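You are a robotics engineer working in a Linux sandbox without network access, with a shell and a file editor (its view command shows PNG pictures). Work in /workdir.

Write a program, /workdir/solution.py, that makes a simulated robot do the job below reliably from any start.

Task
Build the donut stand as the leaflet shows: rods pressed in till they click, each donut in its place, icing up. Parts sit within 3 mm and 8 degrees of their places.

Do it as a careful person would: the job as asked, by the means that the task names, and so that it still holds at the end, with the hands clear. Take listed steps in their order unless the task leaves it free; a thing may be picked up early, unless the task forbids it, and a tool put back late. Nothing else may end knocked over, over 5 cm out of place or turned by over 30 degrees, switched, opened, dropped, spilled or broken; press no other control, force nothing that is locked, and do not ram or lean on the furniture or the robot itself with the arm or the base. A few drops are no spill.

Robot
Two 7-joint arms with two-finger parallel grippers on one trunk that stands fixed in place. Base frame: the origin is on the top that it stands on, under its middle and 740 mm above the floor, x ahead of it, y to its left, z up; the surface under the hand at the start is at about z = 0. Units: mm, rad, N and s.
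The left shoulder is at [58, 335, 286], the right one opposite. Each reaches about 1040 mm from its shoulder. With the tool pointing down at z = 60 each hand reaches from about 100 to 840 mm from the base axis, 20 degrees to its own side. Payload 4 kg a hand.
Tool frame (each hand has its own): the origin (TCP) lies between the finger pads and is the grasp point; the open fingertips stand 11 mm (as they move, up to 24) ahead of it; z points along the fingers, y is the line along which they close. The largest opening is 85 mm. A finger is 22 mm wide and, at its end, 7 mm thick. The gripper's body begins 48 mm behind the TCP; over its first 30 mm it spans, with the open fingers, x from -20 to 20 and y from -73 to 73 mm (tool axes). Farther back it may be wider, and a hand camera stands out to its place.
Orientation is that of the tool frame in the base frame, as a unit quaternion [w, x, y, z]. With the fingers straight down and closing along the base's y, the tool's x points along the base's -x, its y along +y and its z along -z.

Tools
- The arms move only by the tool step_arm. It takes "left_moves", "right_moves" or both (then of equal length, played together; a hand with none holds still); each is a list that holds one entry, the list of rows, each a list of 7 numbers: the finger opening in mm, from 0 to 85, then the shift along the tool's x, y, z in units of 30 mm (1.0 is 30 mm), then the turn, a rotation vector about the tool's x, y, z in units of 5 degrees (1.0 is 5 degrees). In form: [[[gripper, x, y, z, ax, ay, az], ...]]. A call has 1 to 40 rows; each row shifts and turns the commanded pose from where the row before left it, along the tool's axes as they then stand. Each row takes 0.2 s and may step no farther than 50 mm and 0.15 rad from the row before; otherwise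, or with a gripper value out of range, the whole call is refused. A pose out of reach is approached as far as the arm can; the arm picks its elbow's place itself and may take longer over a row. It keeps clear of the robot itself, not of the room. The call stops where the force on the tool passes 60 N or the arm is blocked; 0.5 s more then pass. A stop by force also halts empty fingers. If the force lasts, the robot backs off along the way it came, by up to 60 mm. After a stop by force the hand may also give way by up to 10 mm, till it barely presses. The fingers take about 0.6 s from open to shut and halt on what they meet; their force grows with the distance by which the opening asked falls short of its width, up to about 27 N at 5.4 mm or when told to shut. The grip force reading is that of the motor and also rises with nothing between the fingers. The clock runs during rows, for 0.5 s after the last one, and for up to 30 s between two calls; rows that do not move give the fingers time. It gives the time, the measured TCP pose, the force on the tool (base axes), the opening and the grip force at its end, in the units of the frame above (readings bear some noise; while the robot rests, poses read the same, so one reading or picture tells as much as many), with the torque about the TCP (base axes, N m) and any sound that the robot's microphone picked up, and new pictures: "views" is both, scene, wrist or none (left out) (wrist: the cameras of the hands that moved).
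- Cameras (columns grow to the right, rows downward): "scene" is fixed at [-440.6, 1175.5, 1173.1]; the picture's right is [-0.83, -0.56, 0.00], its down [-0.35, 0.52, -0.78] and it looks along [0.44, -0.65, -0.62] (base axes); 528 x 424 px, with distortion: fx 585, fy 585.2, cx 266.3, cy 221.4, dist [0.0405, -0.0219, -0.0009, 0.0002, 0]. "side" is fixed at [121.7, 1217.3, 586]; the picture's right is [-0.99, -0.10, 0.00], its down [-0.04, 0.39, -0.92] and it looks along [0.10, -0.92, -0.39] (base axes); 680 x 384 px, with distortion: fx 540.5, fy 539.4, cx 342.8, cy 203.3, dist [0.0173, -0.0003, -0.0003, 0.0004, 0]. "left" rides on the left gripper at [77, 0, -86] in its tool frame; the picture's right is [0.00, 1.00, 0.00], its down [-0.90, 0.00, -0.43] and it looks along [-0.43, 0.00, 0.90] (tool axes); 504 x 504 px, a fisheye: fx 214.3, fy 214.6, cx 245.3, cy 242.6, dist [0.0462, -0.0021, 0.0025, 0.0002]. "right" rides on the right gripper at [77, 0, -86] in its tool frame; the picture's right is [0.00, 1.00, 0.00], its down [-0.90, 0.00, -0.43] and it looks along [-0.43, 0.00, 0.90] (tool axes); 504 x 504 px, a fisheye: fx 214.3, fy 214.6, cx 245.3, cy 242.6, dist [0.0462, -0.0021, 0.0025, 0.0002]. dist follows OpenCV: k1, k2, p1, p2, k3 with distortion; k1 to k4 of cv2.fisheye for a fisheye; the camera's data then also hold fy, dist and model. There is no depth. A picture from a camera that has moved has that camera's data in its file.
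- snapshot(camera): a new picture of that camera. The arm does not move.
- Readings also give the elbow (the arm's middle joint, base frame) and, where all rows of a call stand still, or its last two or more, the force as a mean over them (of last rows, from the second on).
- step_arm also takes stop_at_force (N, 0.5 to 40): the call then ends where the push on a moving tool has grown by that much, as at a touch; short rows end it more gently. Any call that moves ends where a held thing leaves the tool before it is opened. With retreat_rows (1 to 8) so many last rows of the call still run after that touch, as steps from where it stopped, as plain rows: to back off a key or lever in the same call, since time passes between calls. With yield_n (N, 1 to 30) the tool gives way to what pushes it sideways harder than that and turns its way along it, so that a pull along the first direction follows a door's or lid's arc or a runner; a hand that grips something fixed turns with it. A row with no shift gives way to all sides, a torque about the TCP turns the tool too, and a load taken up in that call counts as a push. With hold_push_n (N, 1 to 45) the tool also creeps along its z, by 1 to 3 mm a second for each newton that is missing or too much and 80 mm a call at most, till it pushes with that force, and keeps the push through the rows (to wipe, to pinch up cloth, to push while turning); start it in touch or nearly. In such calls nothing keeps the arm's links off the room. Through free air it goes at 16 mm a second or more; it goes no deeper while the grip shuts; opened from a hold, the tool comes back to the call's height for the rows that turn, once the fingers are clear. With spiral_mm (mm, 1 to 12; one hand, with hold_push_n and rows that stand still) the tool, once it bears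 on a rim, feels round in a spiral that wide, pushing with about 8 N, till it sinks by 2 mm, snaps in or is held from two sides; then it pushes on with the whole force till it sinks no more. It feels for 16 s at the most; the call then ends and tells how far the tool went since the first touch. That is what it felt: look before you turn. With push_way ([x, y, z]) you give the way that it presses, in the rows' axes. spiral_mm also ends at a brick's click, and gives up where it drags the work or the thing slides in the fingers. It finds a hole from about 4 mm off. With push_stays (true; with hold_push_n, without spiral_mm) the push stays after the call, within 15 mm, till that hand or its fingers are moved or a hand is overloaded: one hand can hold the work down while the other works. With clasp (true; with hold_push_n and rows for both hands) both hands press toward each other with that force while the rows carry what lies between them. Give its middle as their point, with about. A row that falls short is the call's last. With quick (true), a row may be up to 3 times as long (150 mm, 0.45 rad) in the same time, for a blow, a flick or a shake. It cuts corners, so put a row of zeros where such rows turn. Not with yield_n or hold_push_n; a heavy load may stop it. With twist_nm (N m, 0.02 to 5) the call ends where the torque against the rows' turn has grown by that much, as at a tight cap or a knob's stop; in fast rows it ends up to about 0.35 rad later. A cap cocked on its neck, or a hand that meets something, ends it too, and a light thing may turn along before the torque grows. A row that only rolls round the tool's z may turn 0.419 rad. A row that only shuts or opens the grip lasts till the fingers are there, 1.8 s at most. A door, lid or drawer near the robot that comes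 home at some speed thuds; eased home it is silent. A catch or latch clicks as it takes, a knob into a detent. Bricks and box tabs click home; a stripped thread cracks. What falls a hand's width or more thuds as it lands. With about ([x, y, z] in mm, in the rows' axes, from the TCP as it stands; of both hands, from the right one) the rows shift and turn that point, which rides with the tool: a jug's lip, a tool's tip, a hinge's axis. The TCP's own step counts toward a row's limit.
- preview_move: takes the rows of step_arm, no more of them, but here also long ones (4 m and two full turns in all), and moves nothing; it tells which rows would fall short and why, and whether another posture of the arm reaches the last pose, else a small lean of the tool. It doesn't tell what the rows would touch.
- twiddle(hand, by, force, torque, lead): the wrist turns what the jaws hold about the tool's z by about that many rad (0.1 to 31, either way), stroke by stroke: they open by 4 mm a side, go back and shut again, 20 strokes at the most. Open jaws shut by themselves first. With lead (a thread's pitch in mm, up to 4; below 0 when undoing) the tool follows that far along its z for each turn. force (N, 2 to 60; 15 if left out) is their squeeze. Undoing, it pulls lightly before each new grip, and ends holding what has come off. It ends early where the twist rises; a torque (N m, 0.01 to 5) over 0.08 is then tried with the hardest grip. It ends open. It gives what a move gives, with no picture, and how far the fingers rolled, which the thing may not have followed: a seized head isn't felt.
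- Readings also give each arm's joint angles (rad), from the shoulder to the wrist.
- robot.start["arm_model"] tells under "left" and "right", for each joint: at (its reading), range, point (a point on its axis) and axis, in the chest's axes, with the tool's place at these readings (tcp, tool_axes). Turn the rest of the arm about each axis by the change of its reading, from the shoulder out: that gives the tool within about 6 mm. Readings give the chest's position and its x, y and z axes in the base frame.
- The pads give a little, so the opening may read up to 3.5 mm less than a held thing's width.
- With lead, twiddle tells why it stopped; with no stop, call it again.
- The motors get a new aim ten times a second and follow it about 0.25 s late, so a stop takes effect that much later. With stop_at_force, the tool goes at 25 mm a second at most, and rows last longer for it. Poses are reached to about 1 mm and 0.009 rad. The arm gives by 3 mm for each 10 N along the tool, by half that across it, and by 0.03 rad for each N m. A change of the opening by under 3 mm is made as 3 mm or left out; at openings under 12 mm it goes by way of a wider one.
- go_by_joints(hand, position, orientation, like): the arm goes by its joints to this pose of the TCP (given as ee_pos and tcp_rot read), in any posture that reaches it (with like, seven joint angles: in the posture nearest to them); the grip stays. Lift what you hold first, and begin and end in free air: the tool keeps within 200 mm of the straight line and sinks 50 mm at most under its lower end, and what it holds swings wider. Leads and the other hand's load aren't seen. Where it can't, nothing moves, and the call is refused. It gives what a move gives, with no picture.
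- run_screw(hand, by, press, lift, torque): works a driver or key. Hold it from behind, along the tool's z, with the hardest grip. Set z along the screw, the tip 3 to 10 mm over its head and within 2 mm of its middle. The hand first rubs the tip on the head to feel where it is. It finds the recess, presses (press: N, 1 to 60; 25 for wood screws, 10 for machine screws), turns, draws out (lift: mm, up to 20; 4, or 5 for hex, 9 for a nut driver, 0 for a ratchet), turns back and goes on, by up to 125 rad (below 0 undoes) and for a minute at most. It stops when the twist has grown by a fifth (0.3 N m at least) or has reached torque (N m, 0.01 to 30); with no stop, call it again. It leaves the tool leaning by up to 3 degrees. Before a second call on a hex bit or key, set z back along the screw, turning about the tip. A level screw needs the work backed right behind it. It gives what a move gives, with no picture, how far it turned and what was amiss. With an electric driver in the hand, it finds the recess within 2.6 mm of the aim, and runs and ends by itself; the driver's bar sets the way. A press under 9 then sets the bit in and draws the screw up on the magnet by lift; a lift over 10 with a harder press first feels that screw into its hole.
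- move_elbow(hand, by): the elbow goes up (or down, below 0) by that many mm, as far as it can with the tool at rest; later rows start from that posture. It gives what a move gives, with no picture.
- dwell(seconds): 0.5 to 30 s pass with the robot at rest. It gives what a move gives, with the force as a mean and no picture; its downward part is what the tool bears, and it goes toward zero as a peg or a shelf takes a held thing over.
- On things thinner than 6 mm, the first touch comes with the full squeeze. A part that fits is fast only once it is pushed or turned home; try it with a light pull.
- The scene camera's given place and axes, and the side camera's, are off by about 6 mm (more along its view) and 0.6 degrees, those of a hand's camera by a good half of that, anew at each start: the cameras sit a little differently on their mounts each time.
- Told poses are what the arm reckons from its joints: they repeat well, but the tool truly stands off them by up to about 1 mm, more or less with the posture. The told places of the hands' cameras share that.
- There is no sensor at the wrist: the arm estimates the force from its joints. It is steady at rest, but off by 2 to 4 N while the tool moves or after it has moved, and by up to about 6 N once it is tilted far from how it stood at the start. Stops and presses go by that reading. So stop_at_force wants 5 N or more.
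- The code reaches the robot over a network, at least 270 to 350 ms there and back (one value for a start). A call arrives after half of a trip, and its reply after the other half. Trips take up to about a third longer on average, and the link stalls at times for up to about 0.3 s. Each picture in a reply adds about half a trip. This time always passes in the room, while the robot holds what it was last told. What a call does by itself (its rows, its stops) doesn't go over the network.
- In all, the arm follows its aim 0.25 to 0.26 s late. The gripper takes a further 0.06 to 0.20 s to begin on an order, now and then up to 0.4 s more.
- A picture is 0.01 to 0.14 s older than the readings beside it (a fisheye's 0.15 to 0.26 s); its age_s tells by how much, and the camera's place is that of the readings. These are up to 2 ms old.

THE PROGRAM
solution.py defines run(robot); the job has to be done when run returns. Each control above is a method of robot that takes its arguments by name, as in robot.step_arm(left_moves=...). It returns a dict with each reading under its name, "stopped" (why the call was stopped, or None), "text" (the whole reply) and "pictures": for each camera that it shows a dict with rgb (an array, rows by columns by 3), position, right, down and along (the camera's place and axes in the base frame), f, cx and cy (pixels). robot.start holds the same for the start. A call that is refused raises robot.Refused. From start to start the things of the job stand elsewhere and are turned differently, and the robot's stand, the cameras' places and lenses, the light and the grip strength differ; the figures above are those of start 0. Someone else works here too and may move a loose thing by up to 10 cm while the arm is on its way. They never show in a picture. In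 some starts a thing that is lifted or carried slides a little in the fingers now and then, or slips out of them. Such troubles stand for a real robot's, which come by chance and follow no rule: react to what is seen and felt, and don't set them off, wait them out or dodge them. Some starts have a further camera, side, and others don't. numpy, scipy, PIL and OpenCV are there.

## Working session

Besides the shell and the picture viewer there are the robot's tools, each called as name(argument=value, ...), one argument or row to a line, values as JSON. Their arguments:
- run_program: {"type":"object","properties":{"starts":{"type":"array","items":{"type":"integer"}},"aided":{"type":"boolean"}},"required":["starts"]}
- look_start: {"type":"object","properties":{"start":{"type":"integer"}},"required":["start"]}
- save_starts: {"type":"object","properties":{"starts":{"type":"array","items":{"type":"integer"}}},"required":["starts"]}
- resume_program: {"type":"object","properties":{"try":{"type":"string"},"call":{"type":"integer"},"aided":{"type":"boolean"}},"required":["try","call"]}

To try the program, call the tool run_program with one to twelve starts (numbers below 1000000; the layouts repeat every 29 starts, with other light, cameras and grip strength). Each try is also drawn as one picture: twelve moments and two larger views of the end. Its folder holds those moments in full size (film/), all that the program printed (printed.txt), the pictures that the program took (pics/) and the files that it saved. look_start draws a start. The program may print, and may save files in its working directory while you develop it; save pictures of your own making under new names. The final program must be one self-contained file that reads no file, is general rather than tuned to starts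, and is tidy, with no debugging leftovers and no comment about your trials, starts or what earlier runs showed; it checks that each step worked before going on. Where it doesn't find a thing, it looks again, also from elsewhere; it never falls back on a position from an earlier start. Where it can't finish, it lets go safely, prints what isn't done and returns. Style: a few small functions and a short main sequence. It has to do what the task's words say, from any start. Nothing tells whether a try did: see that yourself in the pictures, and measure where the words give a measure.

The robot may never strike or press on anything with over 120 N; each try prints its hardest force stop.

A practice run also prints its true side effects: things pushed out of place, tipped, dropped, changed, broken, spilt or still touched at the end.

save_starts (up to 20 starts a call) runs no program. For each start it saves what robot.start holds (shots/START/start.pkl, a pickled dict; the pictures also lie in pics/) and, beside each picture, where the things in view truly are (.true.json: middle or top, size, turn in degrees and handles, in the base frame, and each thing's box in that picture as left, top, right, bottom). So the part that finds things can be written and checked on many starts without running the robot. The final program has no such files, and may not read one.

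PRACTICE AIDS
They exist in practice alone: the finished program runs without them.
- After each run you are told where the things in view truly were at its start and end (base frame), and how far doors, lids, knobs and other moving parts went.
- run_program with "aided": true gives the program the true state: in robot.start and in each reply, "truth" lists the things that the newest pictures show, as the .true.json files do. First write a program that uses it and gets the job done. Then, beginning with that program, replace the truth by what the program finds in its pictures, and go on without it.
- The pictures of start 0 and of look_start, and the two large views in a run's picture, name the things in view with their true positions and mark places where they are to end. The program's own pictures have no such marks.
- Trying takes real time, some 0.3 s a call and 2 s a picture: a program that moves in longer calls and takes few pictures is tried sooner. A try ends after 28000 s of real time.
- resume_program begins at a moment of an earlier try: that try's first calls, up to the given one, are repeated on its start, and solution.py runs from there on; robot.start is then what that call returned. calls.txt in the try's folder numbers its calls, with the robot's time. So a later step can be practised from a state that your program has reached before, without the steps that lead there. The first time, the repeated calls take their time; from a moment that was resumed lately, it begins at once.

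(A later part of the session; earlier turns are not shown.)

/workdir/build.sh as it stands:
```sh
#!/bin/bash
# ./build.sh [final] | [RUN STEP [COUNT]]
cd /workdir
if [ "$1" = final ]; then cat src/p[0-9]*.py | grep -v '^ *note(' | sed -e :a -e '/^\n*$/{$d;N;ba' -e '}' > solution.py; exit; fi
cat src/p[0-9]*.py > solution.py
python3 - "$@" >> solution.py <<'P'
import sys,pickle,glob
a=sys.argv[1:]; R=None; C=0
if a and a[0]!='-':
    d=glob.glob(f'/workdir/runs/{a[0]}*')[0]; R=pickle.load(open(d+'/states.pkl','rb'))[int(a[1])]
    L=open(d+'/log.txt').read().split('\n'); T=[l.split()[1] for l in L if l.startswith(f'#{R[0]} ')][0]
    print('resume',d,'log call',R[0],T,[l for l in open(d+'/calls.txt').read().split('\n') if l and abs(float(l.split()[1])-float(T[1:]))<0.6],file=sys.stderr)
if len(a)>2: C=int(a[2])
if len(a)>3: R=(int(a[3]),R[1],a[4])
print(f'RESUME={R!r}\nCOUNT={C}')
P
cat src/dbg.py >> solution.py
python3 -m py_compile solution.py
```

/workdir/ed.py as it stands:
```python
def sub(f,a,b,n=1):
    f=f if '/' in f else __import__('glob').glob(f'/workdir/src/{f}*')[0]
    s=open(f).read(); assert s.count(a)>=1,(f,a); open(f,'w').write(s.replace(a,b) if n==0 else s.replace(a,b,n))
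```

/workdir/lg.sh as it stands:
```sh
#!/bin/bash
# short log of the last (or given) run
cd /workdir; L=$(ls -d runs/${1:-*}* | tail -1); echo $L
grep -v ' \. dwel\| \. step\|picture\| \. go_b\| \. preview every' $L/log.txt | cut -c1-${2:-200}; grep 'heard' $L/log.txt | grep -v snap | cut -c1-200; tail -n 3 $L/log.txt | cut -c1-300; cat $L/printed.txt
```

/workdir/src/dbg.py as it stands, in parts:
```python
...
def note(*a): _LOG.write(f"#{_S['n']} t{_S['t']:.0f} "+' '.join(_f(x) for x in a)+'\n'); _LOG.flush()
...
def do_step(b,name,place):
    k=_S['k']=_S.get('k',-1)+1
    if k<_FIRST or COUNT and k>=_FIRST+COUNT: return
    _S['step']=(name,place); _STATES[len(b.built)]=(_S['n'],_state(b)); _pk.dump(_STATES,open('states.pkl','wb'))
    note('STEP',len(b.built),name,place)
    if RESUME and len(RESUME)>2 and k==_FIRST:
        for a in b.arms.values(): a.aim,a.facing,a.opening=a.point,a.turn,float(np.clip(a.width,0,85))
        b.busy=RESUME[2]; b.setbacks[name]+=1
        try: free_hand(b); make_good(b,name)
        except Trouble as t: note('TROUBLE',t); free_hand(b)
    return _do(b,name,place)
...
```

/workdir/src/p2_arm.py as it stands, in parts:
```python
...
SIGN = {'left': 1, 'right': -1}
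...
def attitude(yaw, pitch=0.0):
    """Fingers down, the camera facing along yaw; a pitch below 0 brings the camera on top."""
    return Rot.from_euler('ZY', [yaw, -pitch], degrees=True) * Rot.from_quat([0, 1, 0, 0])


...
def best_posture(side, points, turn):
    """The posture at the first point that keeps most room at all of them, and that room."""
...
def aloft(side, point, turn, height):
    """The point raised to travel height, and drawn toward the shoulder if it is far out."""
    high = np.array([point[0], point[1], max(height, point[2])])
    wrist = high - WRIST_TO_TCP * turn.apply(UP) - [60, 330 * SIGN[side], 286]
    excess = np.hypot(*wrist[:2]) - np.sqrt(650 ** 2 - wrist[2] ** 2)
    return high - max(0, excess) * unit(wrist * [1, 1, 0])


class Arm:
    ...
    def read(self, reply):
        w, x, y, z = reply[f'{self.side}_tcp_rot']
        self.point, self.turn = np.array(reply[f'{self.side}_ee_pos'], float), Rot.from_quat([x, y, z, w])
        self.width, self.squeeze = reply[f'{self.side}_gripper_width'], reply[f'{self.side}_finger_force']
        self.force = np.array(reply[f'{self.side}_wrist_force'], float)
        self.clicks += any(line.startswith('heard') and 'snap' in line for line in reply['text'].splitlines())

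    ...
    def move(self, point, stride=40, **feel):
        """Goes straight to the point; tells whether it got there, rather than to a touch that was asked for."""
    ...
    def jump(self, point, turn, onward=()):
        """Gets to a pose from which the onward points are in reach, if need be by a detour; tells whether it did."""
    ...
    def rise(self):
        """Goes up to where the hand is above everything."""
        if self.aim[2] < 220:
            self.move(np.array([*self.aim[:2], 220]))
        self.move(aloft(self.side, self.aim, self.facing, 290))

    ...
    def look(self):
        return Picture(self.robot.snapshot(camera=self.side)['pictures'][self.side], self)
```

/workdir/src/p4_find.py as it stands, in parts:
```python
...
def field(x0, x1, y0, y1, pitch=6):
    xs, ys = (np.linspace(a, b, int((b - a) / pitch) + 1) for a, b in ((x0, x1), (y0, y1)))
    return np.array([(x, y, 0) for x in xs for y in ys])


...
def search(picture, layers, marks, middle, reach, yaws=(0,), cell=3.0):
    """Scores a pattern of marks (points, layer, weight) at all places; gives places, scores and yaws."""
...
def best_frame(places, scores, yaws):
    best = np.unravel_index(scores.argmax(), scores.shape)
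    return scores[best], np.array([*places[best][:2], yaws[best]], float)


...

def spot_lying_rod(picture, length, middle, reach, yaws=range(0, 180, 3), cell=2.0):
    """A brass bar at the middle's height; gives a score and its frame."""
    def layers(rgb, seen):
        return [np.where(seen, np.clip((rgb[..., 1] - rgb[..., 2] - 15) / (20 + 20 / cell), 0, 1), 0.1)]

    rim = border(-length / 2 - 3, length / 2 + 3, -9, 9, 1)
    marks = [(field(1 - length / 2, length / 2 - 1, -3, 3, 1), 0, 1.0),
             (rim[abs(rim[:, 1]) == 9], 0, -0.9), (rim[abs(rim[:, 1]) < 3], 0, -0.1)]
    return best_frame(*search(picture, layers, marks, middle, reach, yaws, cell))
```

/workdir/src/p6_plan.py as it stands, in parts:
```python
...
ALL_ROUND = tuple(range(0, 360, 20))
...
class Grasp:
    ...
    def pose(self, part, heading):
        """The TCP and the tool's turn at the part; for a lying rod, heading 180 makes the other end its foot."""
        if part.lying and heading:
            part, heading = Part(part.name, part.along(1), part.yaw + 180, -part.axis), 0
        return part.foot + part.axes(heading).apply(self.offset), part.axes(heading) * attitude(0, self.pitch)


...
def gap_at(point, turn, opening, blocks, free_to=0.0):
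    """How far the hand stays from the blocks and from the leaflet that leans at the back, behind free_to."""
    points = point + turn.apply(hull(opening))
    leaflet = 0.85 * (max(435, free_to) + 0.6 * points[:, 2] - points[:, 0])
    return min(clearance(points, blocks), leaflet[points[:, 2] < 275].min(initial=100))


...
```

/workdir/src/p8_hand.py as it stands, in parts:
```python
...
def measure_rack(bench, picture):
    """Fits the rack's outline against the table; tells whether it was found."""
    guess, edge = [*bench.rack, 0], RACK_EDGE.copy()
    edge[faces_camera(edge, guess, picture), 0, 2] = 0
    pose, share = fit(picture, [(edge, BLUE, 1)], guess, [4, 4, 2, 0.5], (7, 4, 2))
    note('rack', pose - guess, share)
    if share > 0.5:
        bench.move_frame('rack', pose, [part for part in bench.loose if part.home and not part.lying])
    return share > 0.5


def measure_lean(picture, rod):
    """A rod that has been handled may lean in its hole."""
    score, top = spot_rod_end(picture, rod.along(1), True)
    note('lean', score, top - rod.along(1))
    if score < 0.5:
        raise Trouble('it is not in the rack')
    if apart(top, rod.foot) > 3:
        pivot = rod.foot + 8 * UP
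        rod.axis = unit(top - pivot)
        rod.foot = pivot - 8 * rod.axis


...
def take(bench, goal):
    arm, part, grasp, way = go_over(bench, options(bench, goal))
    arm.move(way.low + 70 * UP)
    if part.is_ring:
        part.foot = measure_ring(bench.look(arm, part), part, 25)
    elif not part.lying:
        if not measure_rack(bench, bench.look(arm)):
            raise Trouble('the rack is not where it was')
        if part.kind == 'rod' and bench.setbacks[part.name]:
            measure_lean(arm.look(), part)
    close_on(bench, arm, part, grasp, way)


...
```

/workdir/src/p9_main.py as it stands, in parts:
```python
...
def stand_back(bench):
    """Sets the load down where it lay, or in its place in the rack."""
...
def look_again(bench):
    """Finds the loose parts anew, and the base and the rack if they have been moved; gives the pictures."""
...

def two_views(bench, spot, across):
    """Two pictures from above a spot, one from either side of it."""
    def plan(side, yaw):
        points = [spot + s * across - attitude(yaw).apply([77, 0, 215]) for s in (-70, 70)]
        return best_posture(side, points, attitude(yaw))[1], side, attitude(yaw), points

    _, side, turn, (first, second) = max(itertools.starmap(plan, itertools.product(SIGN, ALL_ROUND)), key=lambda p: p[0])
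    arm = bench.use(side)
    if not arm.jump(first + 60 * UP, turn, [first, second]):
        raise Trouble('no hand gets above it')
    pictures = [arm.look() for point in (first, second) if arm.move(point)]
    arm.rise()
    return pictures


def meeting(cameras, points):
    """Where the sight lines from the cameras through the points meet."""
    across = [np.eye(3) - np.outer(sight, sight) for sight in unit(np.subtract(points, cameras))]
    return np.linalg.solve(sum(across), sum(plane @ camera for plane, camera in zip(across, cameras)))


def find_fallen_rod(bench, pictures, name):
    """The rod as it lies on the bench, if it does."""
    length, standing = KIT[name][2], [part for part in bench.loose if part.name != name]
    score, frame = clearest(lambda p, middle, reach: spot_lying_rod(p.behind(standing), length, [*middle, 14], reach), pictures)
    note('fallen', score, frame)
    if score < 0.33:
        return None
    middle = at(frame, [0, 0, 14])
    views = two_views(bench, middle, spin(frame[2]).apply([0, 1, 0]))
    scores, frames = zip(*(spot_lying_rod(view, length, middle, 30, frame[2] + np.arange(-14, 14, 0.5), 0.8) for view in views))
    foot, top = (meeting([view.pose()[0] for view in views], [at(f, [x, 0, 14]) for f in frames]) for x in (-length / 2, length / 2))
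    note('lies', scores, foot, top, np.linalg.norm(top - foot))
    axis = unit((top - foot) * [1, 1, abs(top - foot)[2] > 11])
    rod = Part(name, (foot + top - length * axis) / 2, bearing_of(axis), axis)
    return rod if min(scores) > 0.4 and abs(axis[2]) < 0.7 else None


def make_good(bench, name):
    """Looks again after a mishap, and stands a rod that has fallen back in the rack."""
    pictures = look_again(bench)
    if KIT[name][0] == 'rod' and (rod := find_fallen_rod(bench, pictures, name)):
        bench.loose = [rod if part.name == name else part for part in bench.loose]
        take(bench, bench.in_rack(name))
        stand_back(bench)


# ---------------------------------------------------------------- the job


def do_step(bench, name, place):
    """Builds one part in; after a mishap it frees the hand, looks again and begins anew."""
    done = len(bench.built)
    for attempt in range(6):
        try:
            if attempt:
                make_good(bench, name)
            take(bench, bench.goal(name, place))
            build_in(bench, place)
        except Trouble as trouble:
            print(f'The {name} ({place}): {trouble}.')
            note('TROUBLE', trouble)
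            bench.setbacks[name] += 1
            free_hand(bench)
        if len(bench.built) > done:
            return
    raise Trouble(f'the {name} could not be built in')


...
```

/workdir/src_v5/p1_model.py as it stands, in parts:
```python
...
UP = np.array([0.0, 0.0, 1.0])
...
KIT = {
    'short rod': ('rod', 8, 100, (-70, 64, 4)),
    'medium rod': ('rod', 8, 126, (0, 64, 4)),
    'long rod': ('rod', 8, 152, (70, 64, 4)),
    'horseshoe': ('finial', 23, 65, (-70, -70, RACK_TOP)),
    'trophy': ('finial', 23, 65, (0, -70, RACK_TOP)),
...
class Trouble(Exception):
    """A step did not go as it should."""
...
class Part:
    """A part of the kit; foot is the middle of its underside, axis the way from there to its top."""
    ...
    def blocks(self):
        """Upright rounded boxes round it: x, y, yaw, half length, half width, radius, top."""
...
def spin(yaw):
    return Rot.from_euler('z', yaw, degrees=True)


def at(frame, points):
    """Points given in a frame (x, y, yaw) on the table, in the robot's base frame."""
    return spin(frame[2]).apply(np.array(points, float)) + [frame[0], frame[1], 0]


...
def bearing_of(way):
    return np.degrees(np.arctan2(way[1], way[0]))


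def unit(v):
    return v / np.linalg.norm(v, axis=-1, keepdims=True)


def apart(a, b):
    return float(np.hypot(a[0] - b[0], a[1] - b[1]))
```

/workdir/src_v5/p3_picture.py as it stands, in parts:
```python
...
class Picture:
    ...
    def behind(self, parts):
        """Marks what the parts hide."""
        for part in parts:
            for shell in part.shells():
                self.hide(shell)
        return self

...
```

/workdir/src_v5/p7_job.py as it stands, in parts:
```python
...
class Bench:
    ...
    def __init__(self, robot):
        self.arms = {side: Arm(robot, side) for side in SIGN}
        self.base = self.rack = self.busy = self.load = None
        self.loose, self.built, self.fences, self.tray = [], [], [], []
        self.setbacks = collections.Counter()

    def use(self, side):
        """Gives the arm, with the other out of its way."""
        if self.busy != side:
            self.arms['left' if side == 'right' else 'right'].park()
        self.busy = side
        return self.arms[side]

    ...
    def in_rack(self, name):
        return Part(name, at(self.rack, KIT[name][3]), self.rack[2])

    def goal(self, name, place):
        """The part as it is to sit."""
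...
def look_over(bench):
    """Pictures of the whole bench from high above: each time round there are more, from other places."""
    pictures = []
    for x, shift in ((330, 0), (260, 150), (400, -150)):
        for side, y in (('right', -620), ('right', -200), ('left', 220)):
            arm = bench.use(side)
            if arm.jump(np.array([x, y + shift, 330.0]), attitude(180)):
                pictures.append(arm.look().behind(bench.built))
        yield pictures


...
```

```bash
cd /workdir && python3 - <<'E'
from ed import sub
import re
s=open('src/p4_find.py').read()
i=s.index('def spot_lying_rod')
s=s[:i]+'''def spot_bar(picture, length, middle, reach, yaws=range(0, 180, 3), cell=2.0):
    """A brass bar, as it shows on the level of the middle; gives a score and its frame."""
    def layers(rgb, seen):
        return [np.where(seen, np.clip((rgb[..., 1] - rgb[..., 2] - 12) / 30, 0, 1), 0.1)]

    marks = [(field(1 - length / 2, length / 2 - 1, -2.5, 2.5, 1), 0, 1.0),
             (np.vstack([field(-length / 2, length / 2, y, y, 1) for y in (-10, 10)]), 0, -1.0)]
    return best_frame(*search(picture, layers, marks, middle, reach, yaws, cell))


def spot_bar_ends(picture, length, middle):
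    """Where a fallen rod's ends show on the level of the middle; if it is propped up, it seems longer or shorter."""
    def fullest(spans, *where):
        return max(((*spot_bar(picture, span, *where), span) for span in spans), key=lambda f: (f[0] - 0.35) * f[2])

    _, frame, span = fullest(length * np.arange(0.6, 1.7, 0.08), middle, 60)
    score, frame, span = fullest(span + np.arange(-10, 11, 2), at(frame, middle * UP), 10,
                                 frame[2] + np.arange(-3, 3.1, 0.5), 0.8)
    return score, at(frame, [[x, 0, middle[2]] for x in (-span / 2, span / 2)])


'''
open('src/p4_find.py','w').write(s)
s=open('src/p9_main.py').read()
i,j=s.index('def two_views'),s.index('def meeting')
s=s[:i]+'''def two_views(bench, spot, across):
    """Two pictures from above a spot, one from either side of it."""
    def plan(side, yaw, height):
        turn = attitude(yaw)
        points = [spot + s * across - turn.apply([77, 0, height]) for s in (-70, 70)]
        gap = min(gap_at(point, turn, 85, bench.blocks()) for point in points)
        return min(best_posture(side, points, turn)[1], (gap - 25) / 50) - height / 1000, side, turn, points

    plans = itertools.starmap(plan, itertools.product(SIGN, ALL_ROUND, (165, 230)))
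    _, side, turn, points = max(plans, key=lambda p: p[0])
    arm = bench.use(side)
    if not arm.jump(aloft(side, points[0], turn, 290), turn, points):
        raise Trouble('no hand gets above it')
    pictures = [arm.look() for point in points if arm.move(point)]
    arm.rise()
    return pictures


'''+s[j:]
i,j=s.index('def find_fallen_rod'),s.index('# ---------------------------------------------------------------- the job')
s=s[:i]+'''def find_fallen_rod(bench, pictures, name):
    """The rod as it lies on the bench or leans on something, if it does."""
    length, others = KIT[name][2], bench.built + [part for part in bench.loose if part.name != name]
    hints = [spot_bar(p.behind(others), length, np.array([270, p.pose()[0][1], 14]), 260) for p in pictures]
    for score, frame in sorted((hint for hint in hints if hint[0] > 0.33), key=lambda hint: -hint[0])[:2]:
        middle = at(frame, [0, 0, 14])
        views = two_views(bench, middle, spin(frame[2]).apply([0, 1, 0]))
        scores, (first, second) = zip(*(spot_bar_ends(view.behind(others), length, middle) for view in views))
        second = second if (first[1] - first[0]) @ (second[1] - second[0]) > 0 else second[::-1]
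        foot, top = (meeting([view.pose()[0] for view in views], ends) for ends in zip(first, second))
        note('lies', score, frame, scores, foot, top, np.linalg.norm(top - foot))
        axis = unit((top - foot) * [1, 1, abs(top - foot)[2] > 11])
        if min(scores) > 0.45 and -40 < np.linalg.norm(top - foot) - length < 15 and abs(axis[2]) < 0.75:
            return Part(name, (foot + top - length * axis) / 2, bearing_of(axis), axis)
    return None


def make_good(bench, name, place):
    """Looks again after a mishap. A fallen rod is stood back in the rack; else it is there, or loose in its bush."""
    pictures = look_again(bench)
    if KIT[name][0] == 'rod':
        standing = bench.in_rack(name) if bench.setbacks[name] % 2 else bench.goal(name, place)
        rod = find_fallen_rod(bench, pictures, name) or standing
        bench.loose = [rod if part.name == name else part for part in bench.loose]
        if rod.lying:
            take(bench, bench.in_rack(name))
            stand_back(bench)


'''+s[j:]
s=s.replace('make_good(bench, name)\n','make_good(bench, name, place)\n').replace('for attempt in range(6)','for attempt in range(8)')
open('src/p9_main.py','w').write(s)
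sub('src/dbg.py','make_good(b,name)','make_good(b,name,place)')
sub('p8','''    if score < 0.5:
        raise Trouble('it is not in the rack')''','''    if score < 0.5 or apart(top, rod.foot) > rod.height / 11:
        raise Trouble('it does not stand where it was sought')''')
sub('p8','''        if not measure_rack(bench, bench.look(arm)):''','''        if apart(part.foot, goal.foot) > 10 and not measure_rack(bench, bench.look(arm)):''')
sub('p8','''[part for part in bench.loose if part.home and not part.lying]''','''[part for part in bench.loose if part.home and not part.lying]''')
sub('p7','''    pictures = []
    for x, shift in ((330, 0), (260, 150), (400, -150)):
''','''    pictures = []
    for x, shift in itertools.islice(bench.outlooks, 3):
''')
sub('p7','''        self.setbacks = collections.Counter()
''','''        self.setbacks = collections.Counter()
        self.outlooks = itertools.cycle([(330, 0), (310, 30), (260, 150), (330, 0), (400, -150)])
''')
E
grep -n "setbacks\[part.name\]" src/*.py; ./build.sh 036_start12 1 1 152 right
```

```text
src/p8_hand.py:148:        if part.kind == 'rod' and bench.setbacks[part.name]:resume /workdir/runs/036_start12 log call 118 t0 []
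```

```bash
cd /workdir && python3 - <<'E'
from ed import sub
sub('p7','''        self.outlooks = itertools.cycle([(330, 0), (310, 30), (260, 150), (330, 0), (400, -150)])
''','')
sub('p7','def look_over(bench):','def look_over(bench, first=0):')
sub('p7','itertools.islice(bench.outlooks, 3)','np.roll([(330, 0), (260, 150), (400, -150)], -first, 0)')
sub('p9','def look_again(bench):','def look_again(bench, name):')
sub('p9','look_over(bench):','look_over(bench, bench.setbacks[name] // 2):')
sub('p9','pictures = look_again(bench)','pictures = look_again(bench, name)')
E
./build.sh 036_start12 1 1 152 right; head -3 runs/036*/calls.txt; grep -n " 38[23]\.[0-9] s" runs/036*/calls.txt
```

```text
1 0.9 s step_arm
2 2.0 s step_arm
3 11.4 s go_by_joints
151:151 382.4 s go_by_joints
152:152 383.4 s step_armresume /workdir/runs/036_start12 log call 118 t0 []
```

resume_program(
  try="036_start12",
  call=152,
)

```text
start 12: the program ran to its end; ended at 487 s after 47 calls; force stops 0; side effects: none; picture: runs/037_start12/film.png
truly, at the start (base frame, mm): marble base middle [173.0, 93.0, 12.0], turned -86.0 degrees; oak disc middle [319.0, -179.0, 26.0], turned -110.0 degrees; strawberry ring donut middle [316.0, 472.0, 18.0], turned -127.0 degrees; vanilla ring donut middle [395.0, 474.0, 18.0], turned -80.0 degrees; chocolate ring donut middle [237.0, 469.0, 18.0], turned -33.0 degrees; horseshoe finial middle [252.0, -159.0, 52.0], turned -110.0 degrees; oak disc middle [293.0, -249.0, 26.0], turned -110.0 degrees; chocolate ring donut middle [239.0, 390.0, 18.0], turned 155.0 degrees; strawberry ring donut middle [318.0, 393.0, 18.0], turned -158.0 degrees; vanilla ring donut middle [397.0, 395.0, 18.0], turned -111.0 degrees; strawberry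 ring donut middle [320.0, 314.0, 18.0], turned -64.0 degrees; trophy finial middle [227.0, -225.0, 51.0], turned -110.0 degrees; oak disc middle [267.0, -320.0, 26.0], turned -110.0 degrees; vanilla ring donut middle [399.0, 316.0, 18.0], turned 124.0 degrees; chocolate ring donut middle [241.0, 312.0, 18.0], turned 171.0 degrees; rose finial middle [203.0, -291.0, 51.0], turned -110.0 degrees
truly, at the end (base frame, mm): marble base middle [173.0, 94.0, 12.0], turned -86.0 degrees; oak disc middle [319.0, -179.0, 26.0], turned -110.0 degrees; strawberry ring donut middle [316.0, 472.0, 18.0], turned -127.0 degrees; vanilla ring donut middle [395.0, 474.0, 18.0], turned -80.0 degrees; chocolate ring donut middle [237.0, 469.0, 18.0], turned -33.0 degrees; horseshoe finial middle [252.0, -159.0, 52.0], turned -110.0 degrees; oak disc middle [293.0, -249.0, 26.0], turned -110.0 degrees; chocolate ring donut middle [239.0, 390.0, 18.0], turned 155.0 degrees; strawberry ring donut middle [318.0, 393.0, 18.0], turned -158.0 degrees; vanilla ring donut middle [397.0, 395.0, 18.0], turned -111.0 degrees; strawberry ring donut middle [320.0, 314.0, 18.0], turned -64.0 degrees; trophy finial middle [227.0, -225.0, 51.0], turned -110.0 degrees; oak disc middle [267.0, -320.0, 26.0], turned -110.0 degrees; vanilla ring donut middle [399.0, 316.0, 18.0], turned 124.0 degrees; chocolate ring donut middle [241.0, 312.0, 18.0], turned 171.0 degrees; rose finial middle [203.0, -291.0, 51.0], turned -110.0 degrees
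The donut stand is built.
```

```bash
cd /workdir && ./lg.sh 037 170 | head -50
```

```text
runs/037_start12
#152 t0 STEP 1 long rod middle
#160 t407 again base 0.76 [0.00 0.00 0.00]
#160 t407 again rack 1.23 [3.00 3.00 0.00]
#160 t407 stock [293.22 -249.07 249.75] 19
#160 t407 take long rod right 0 8 20 0.44
#167 t428 rack [0.45 0.40 -0.12 -0.22] 0.99
#168 t428 lean 0.75 [-0.01 -3.10 0.00]
#174 t439 grip 8.10 30.50 [0.02 -0.15 -0.18]
#177 t443 set 0 0.37
#182 t451 base [-0.19 0.24 -0.09 -0.21] 0.97
#185 t457 touch [-0.07 0.43 17.57] [1.00 -0.60 3.20]
#187 t458 foot [0.69 -0.33 0.00] 1.00
#190 t466 tried [0.00 0.00 0.00] [-0.37 0.44 -14.70] 19.00 [-0.50 0.10 3.00]
#193 t469 pressed [189.10 95.70 132.90] [-1.70 -5.20 13.20]
#153 t386  . step r 328.5 -313.4 300.4 F -0.5 0.2 1.3 w 7.50 0.10 0.8 0.3 -0.0 1.9 0.6 1.6 0.6 e682 heard: thud
#197 t475  . step r 189.6 96.0 284.3 F -1.4 -1.9 1.4 w 37.70 0.00 1.2 0.3 -0.0 1.5 0.0 1.3 0.4 e682 
#198 t477  . step r 189.1 95.3 328.6 F 0.5 -1.0 0.0 w 37.70 0.10 1.2 0.3 -0.0 1.4 0.0 1.4 0.4 e685 
#199 t487  . go_b r 150.0 -820.3 349.6 F -0.3 -0.8 1.0 w 37.70 0.00 -1.4 0.5 0.0 1.1 -0.0 1.6 0.2 e664 
The donut stand is built.
```

```bash
cd /workdir && ./build.sh - 0 0 && cat > tr.py <<'E'
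import glob,re,sys
for f in sorted(glob.glob(f'/workdir/runs/{sys.argv[1]}*/log.txt')):
    L=open(f).read().split('\n'); step=None; out=[]; n=0; tg=0; felt=[]; extra=0
    for l in L:
        if ' STEP ' in l: step=' '.join(l.split()[3:]); n+=1
        if ' grip ' in l: tg=float(l.split()[1][1:])
        if ' felt ' in l and l.split()[3]!='49': felt.append(l.split()[3])
        if ' tried ' in l and '[0.00 0.00 0.00]' not in l: extra+=1
        if 'TROUBLE' in l: out.append(f"\n    {l.split()[0]} [{step}:{l.split('TROUBLE')[1][:60]} +{float(l.split()[1][1:])-tg:.0f}s]")
        elif 'thud' in l: out.append(f"\n    {l.split()[0]} thud ({step})")
    print(f.split('/')[3],n,'regrips',felt,'extra tries',extra,''.join(out[:12]))
E
```

```text
(no output)
```

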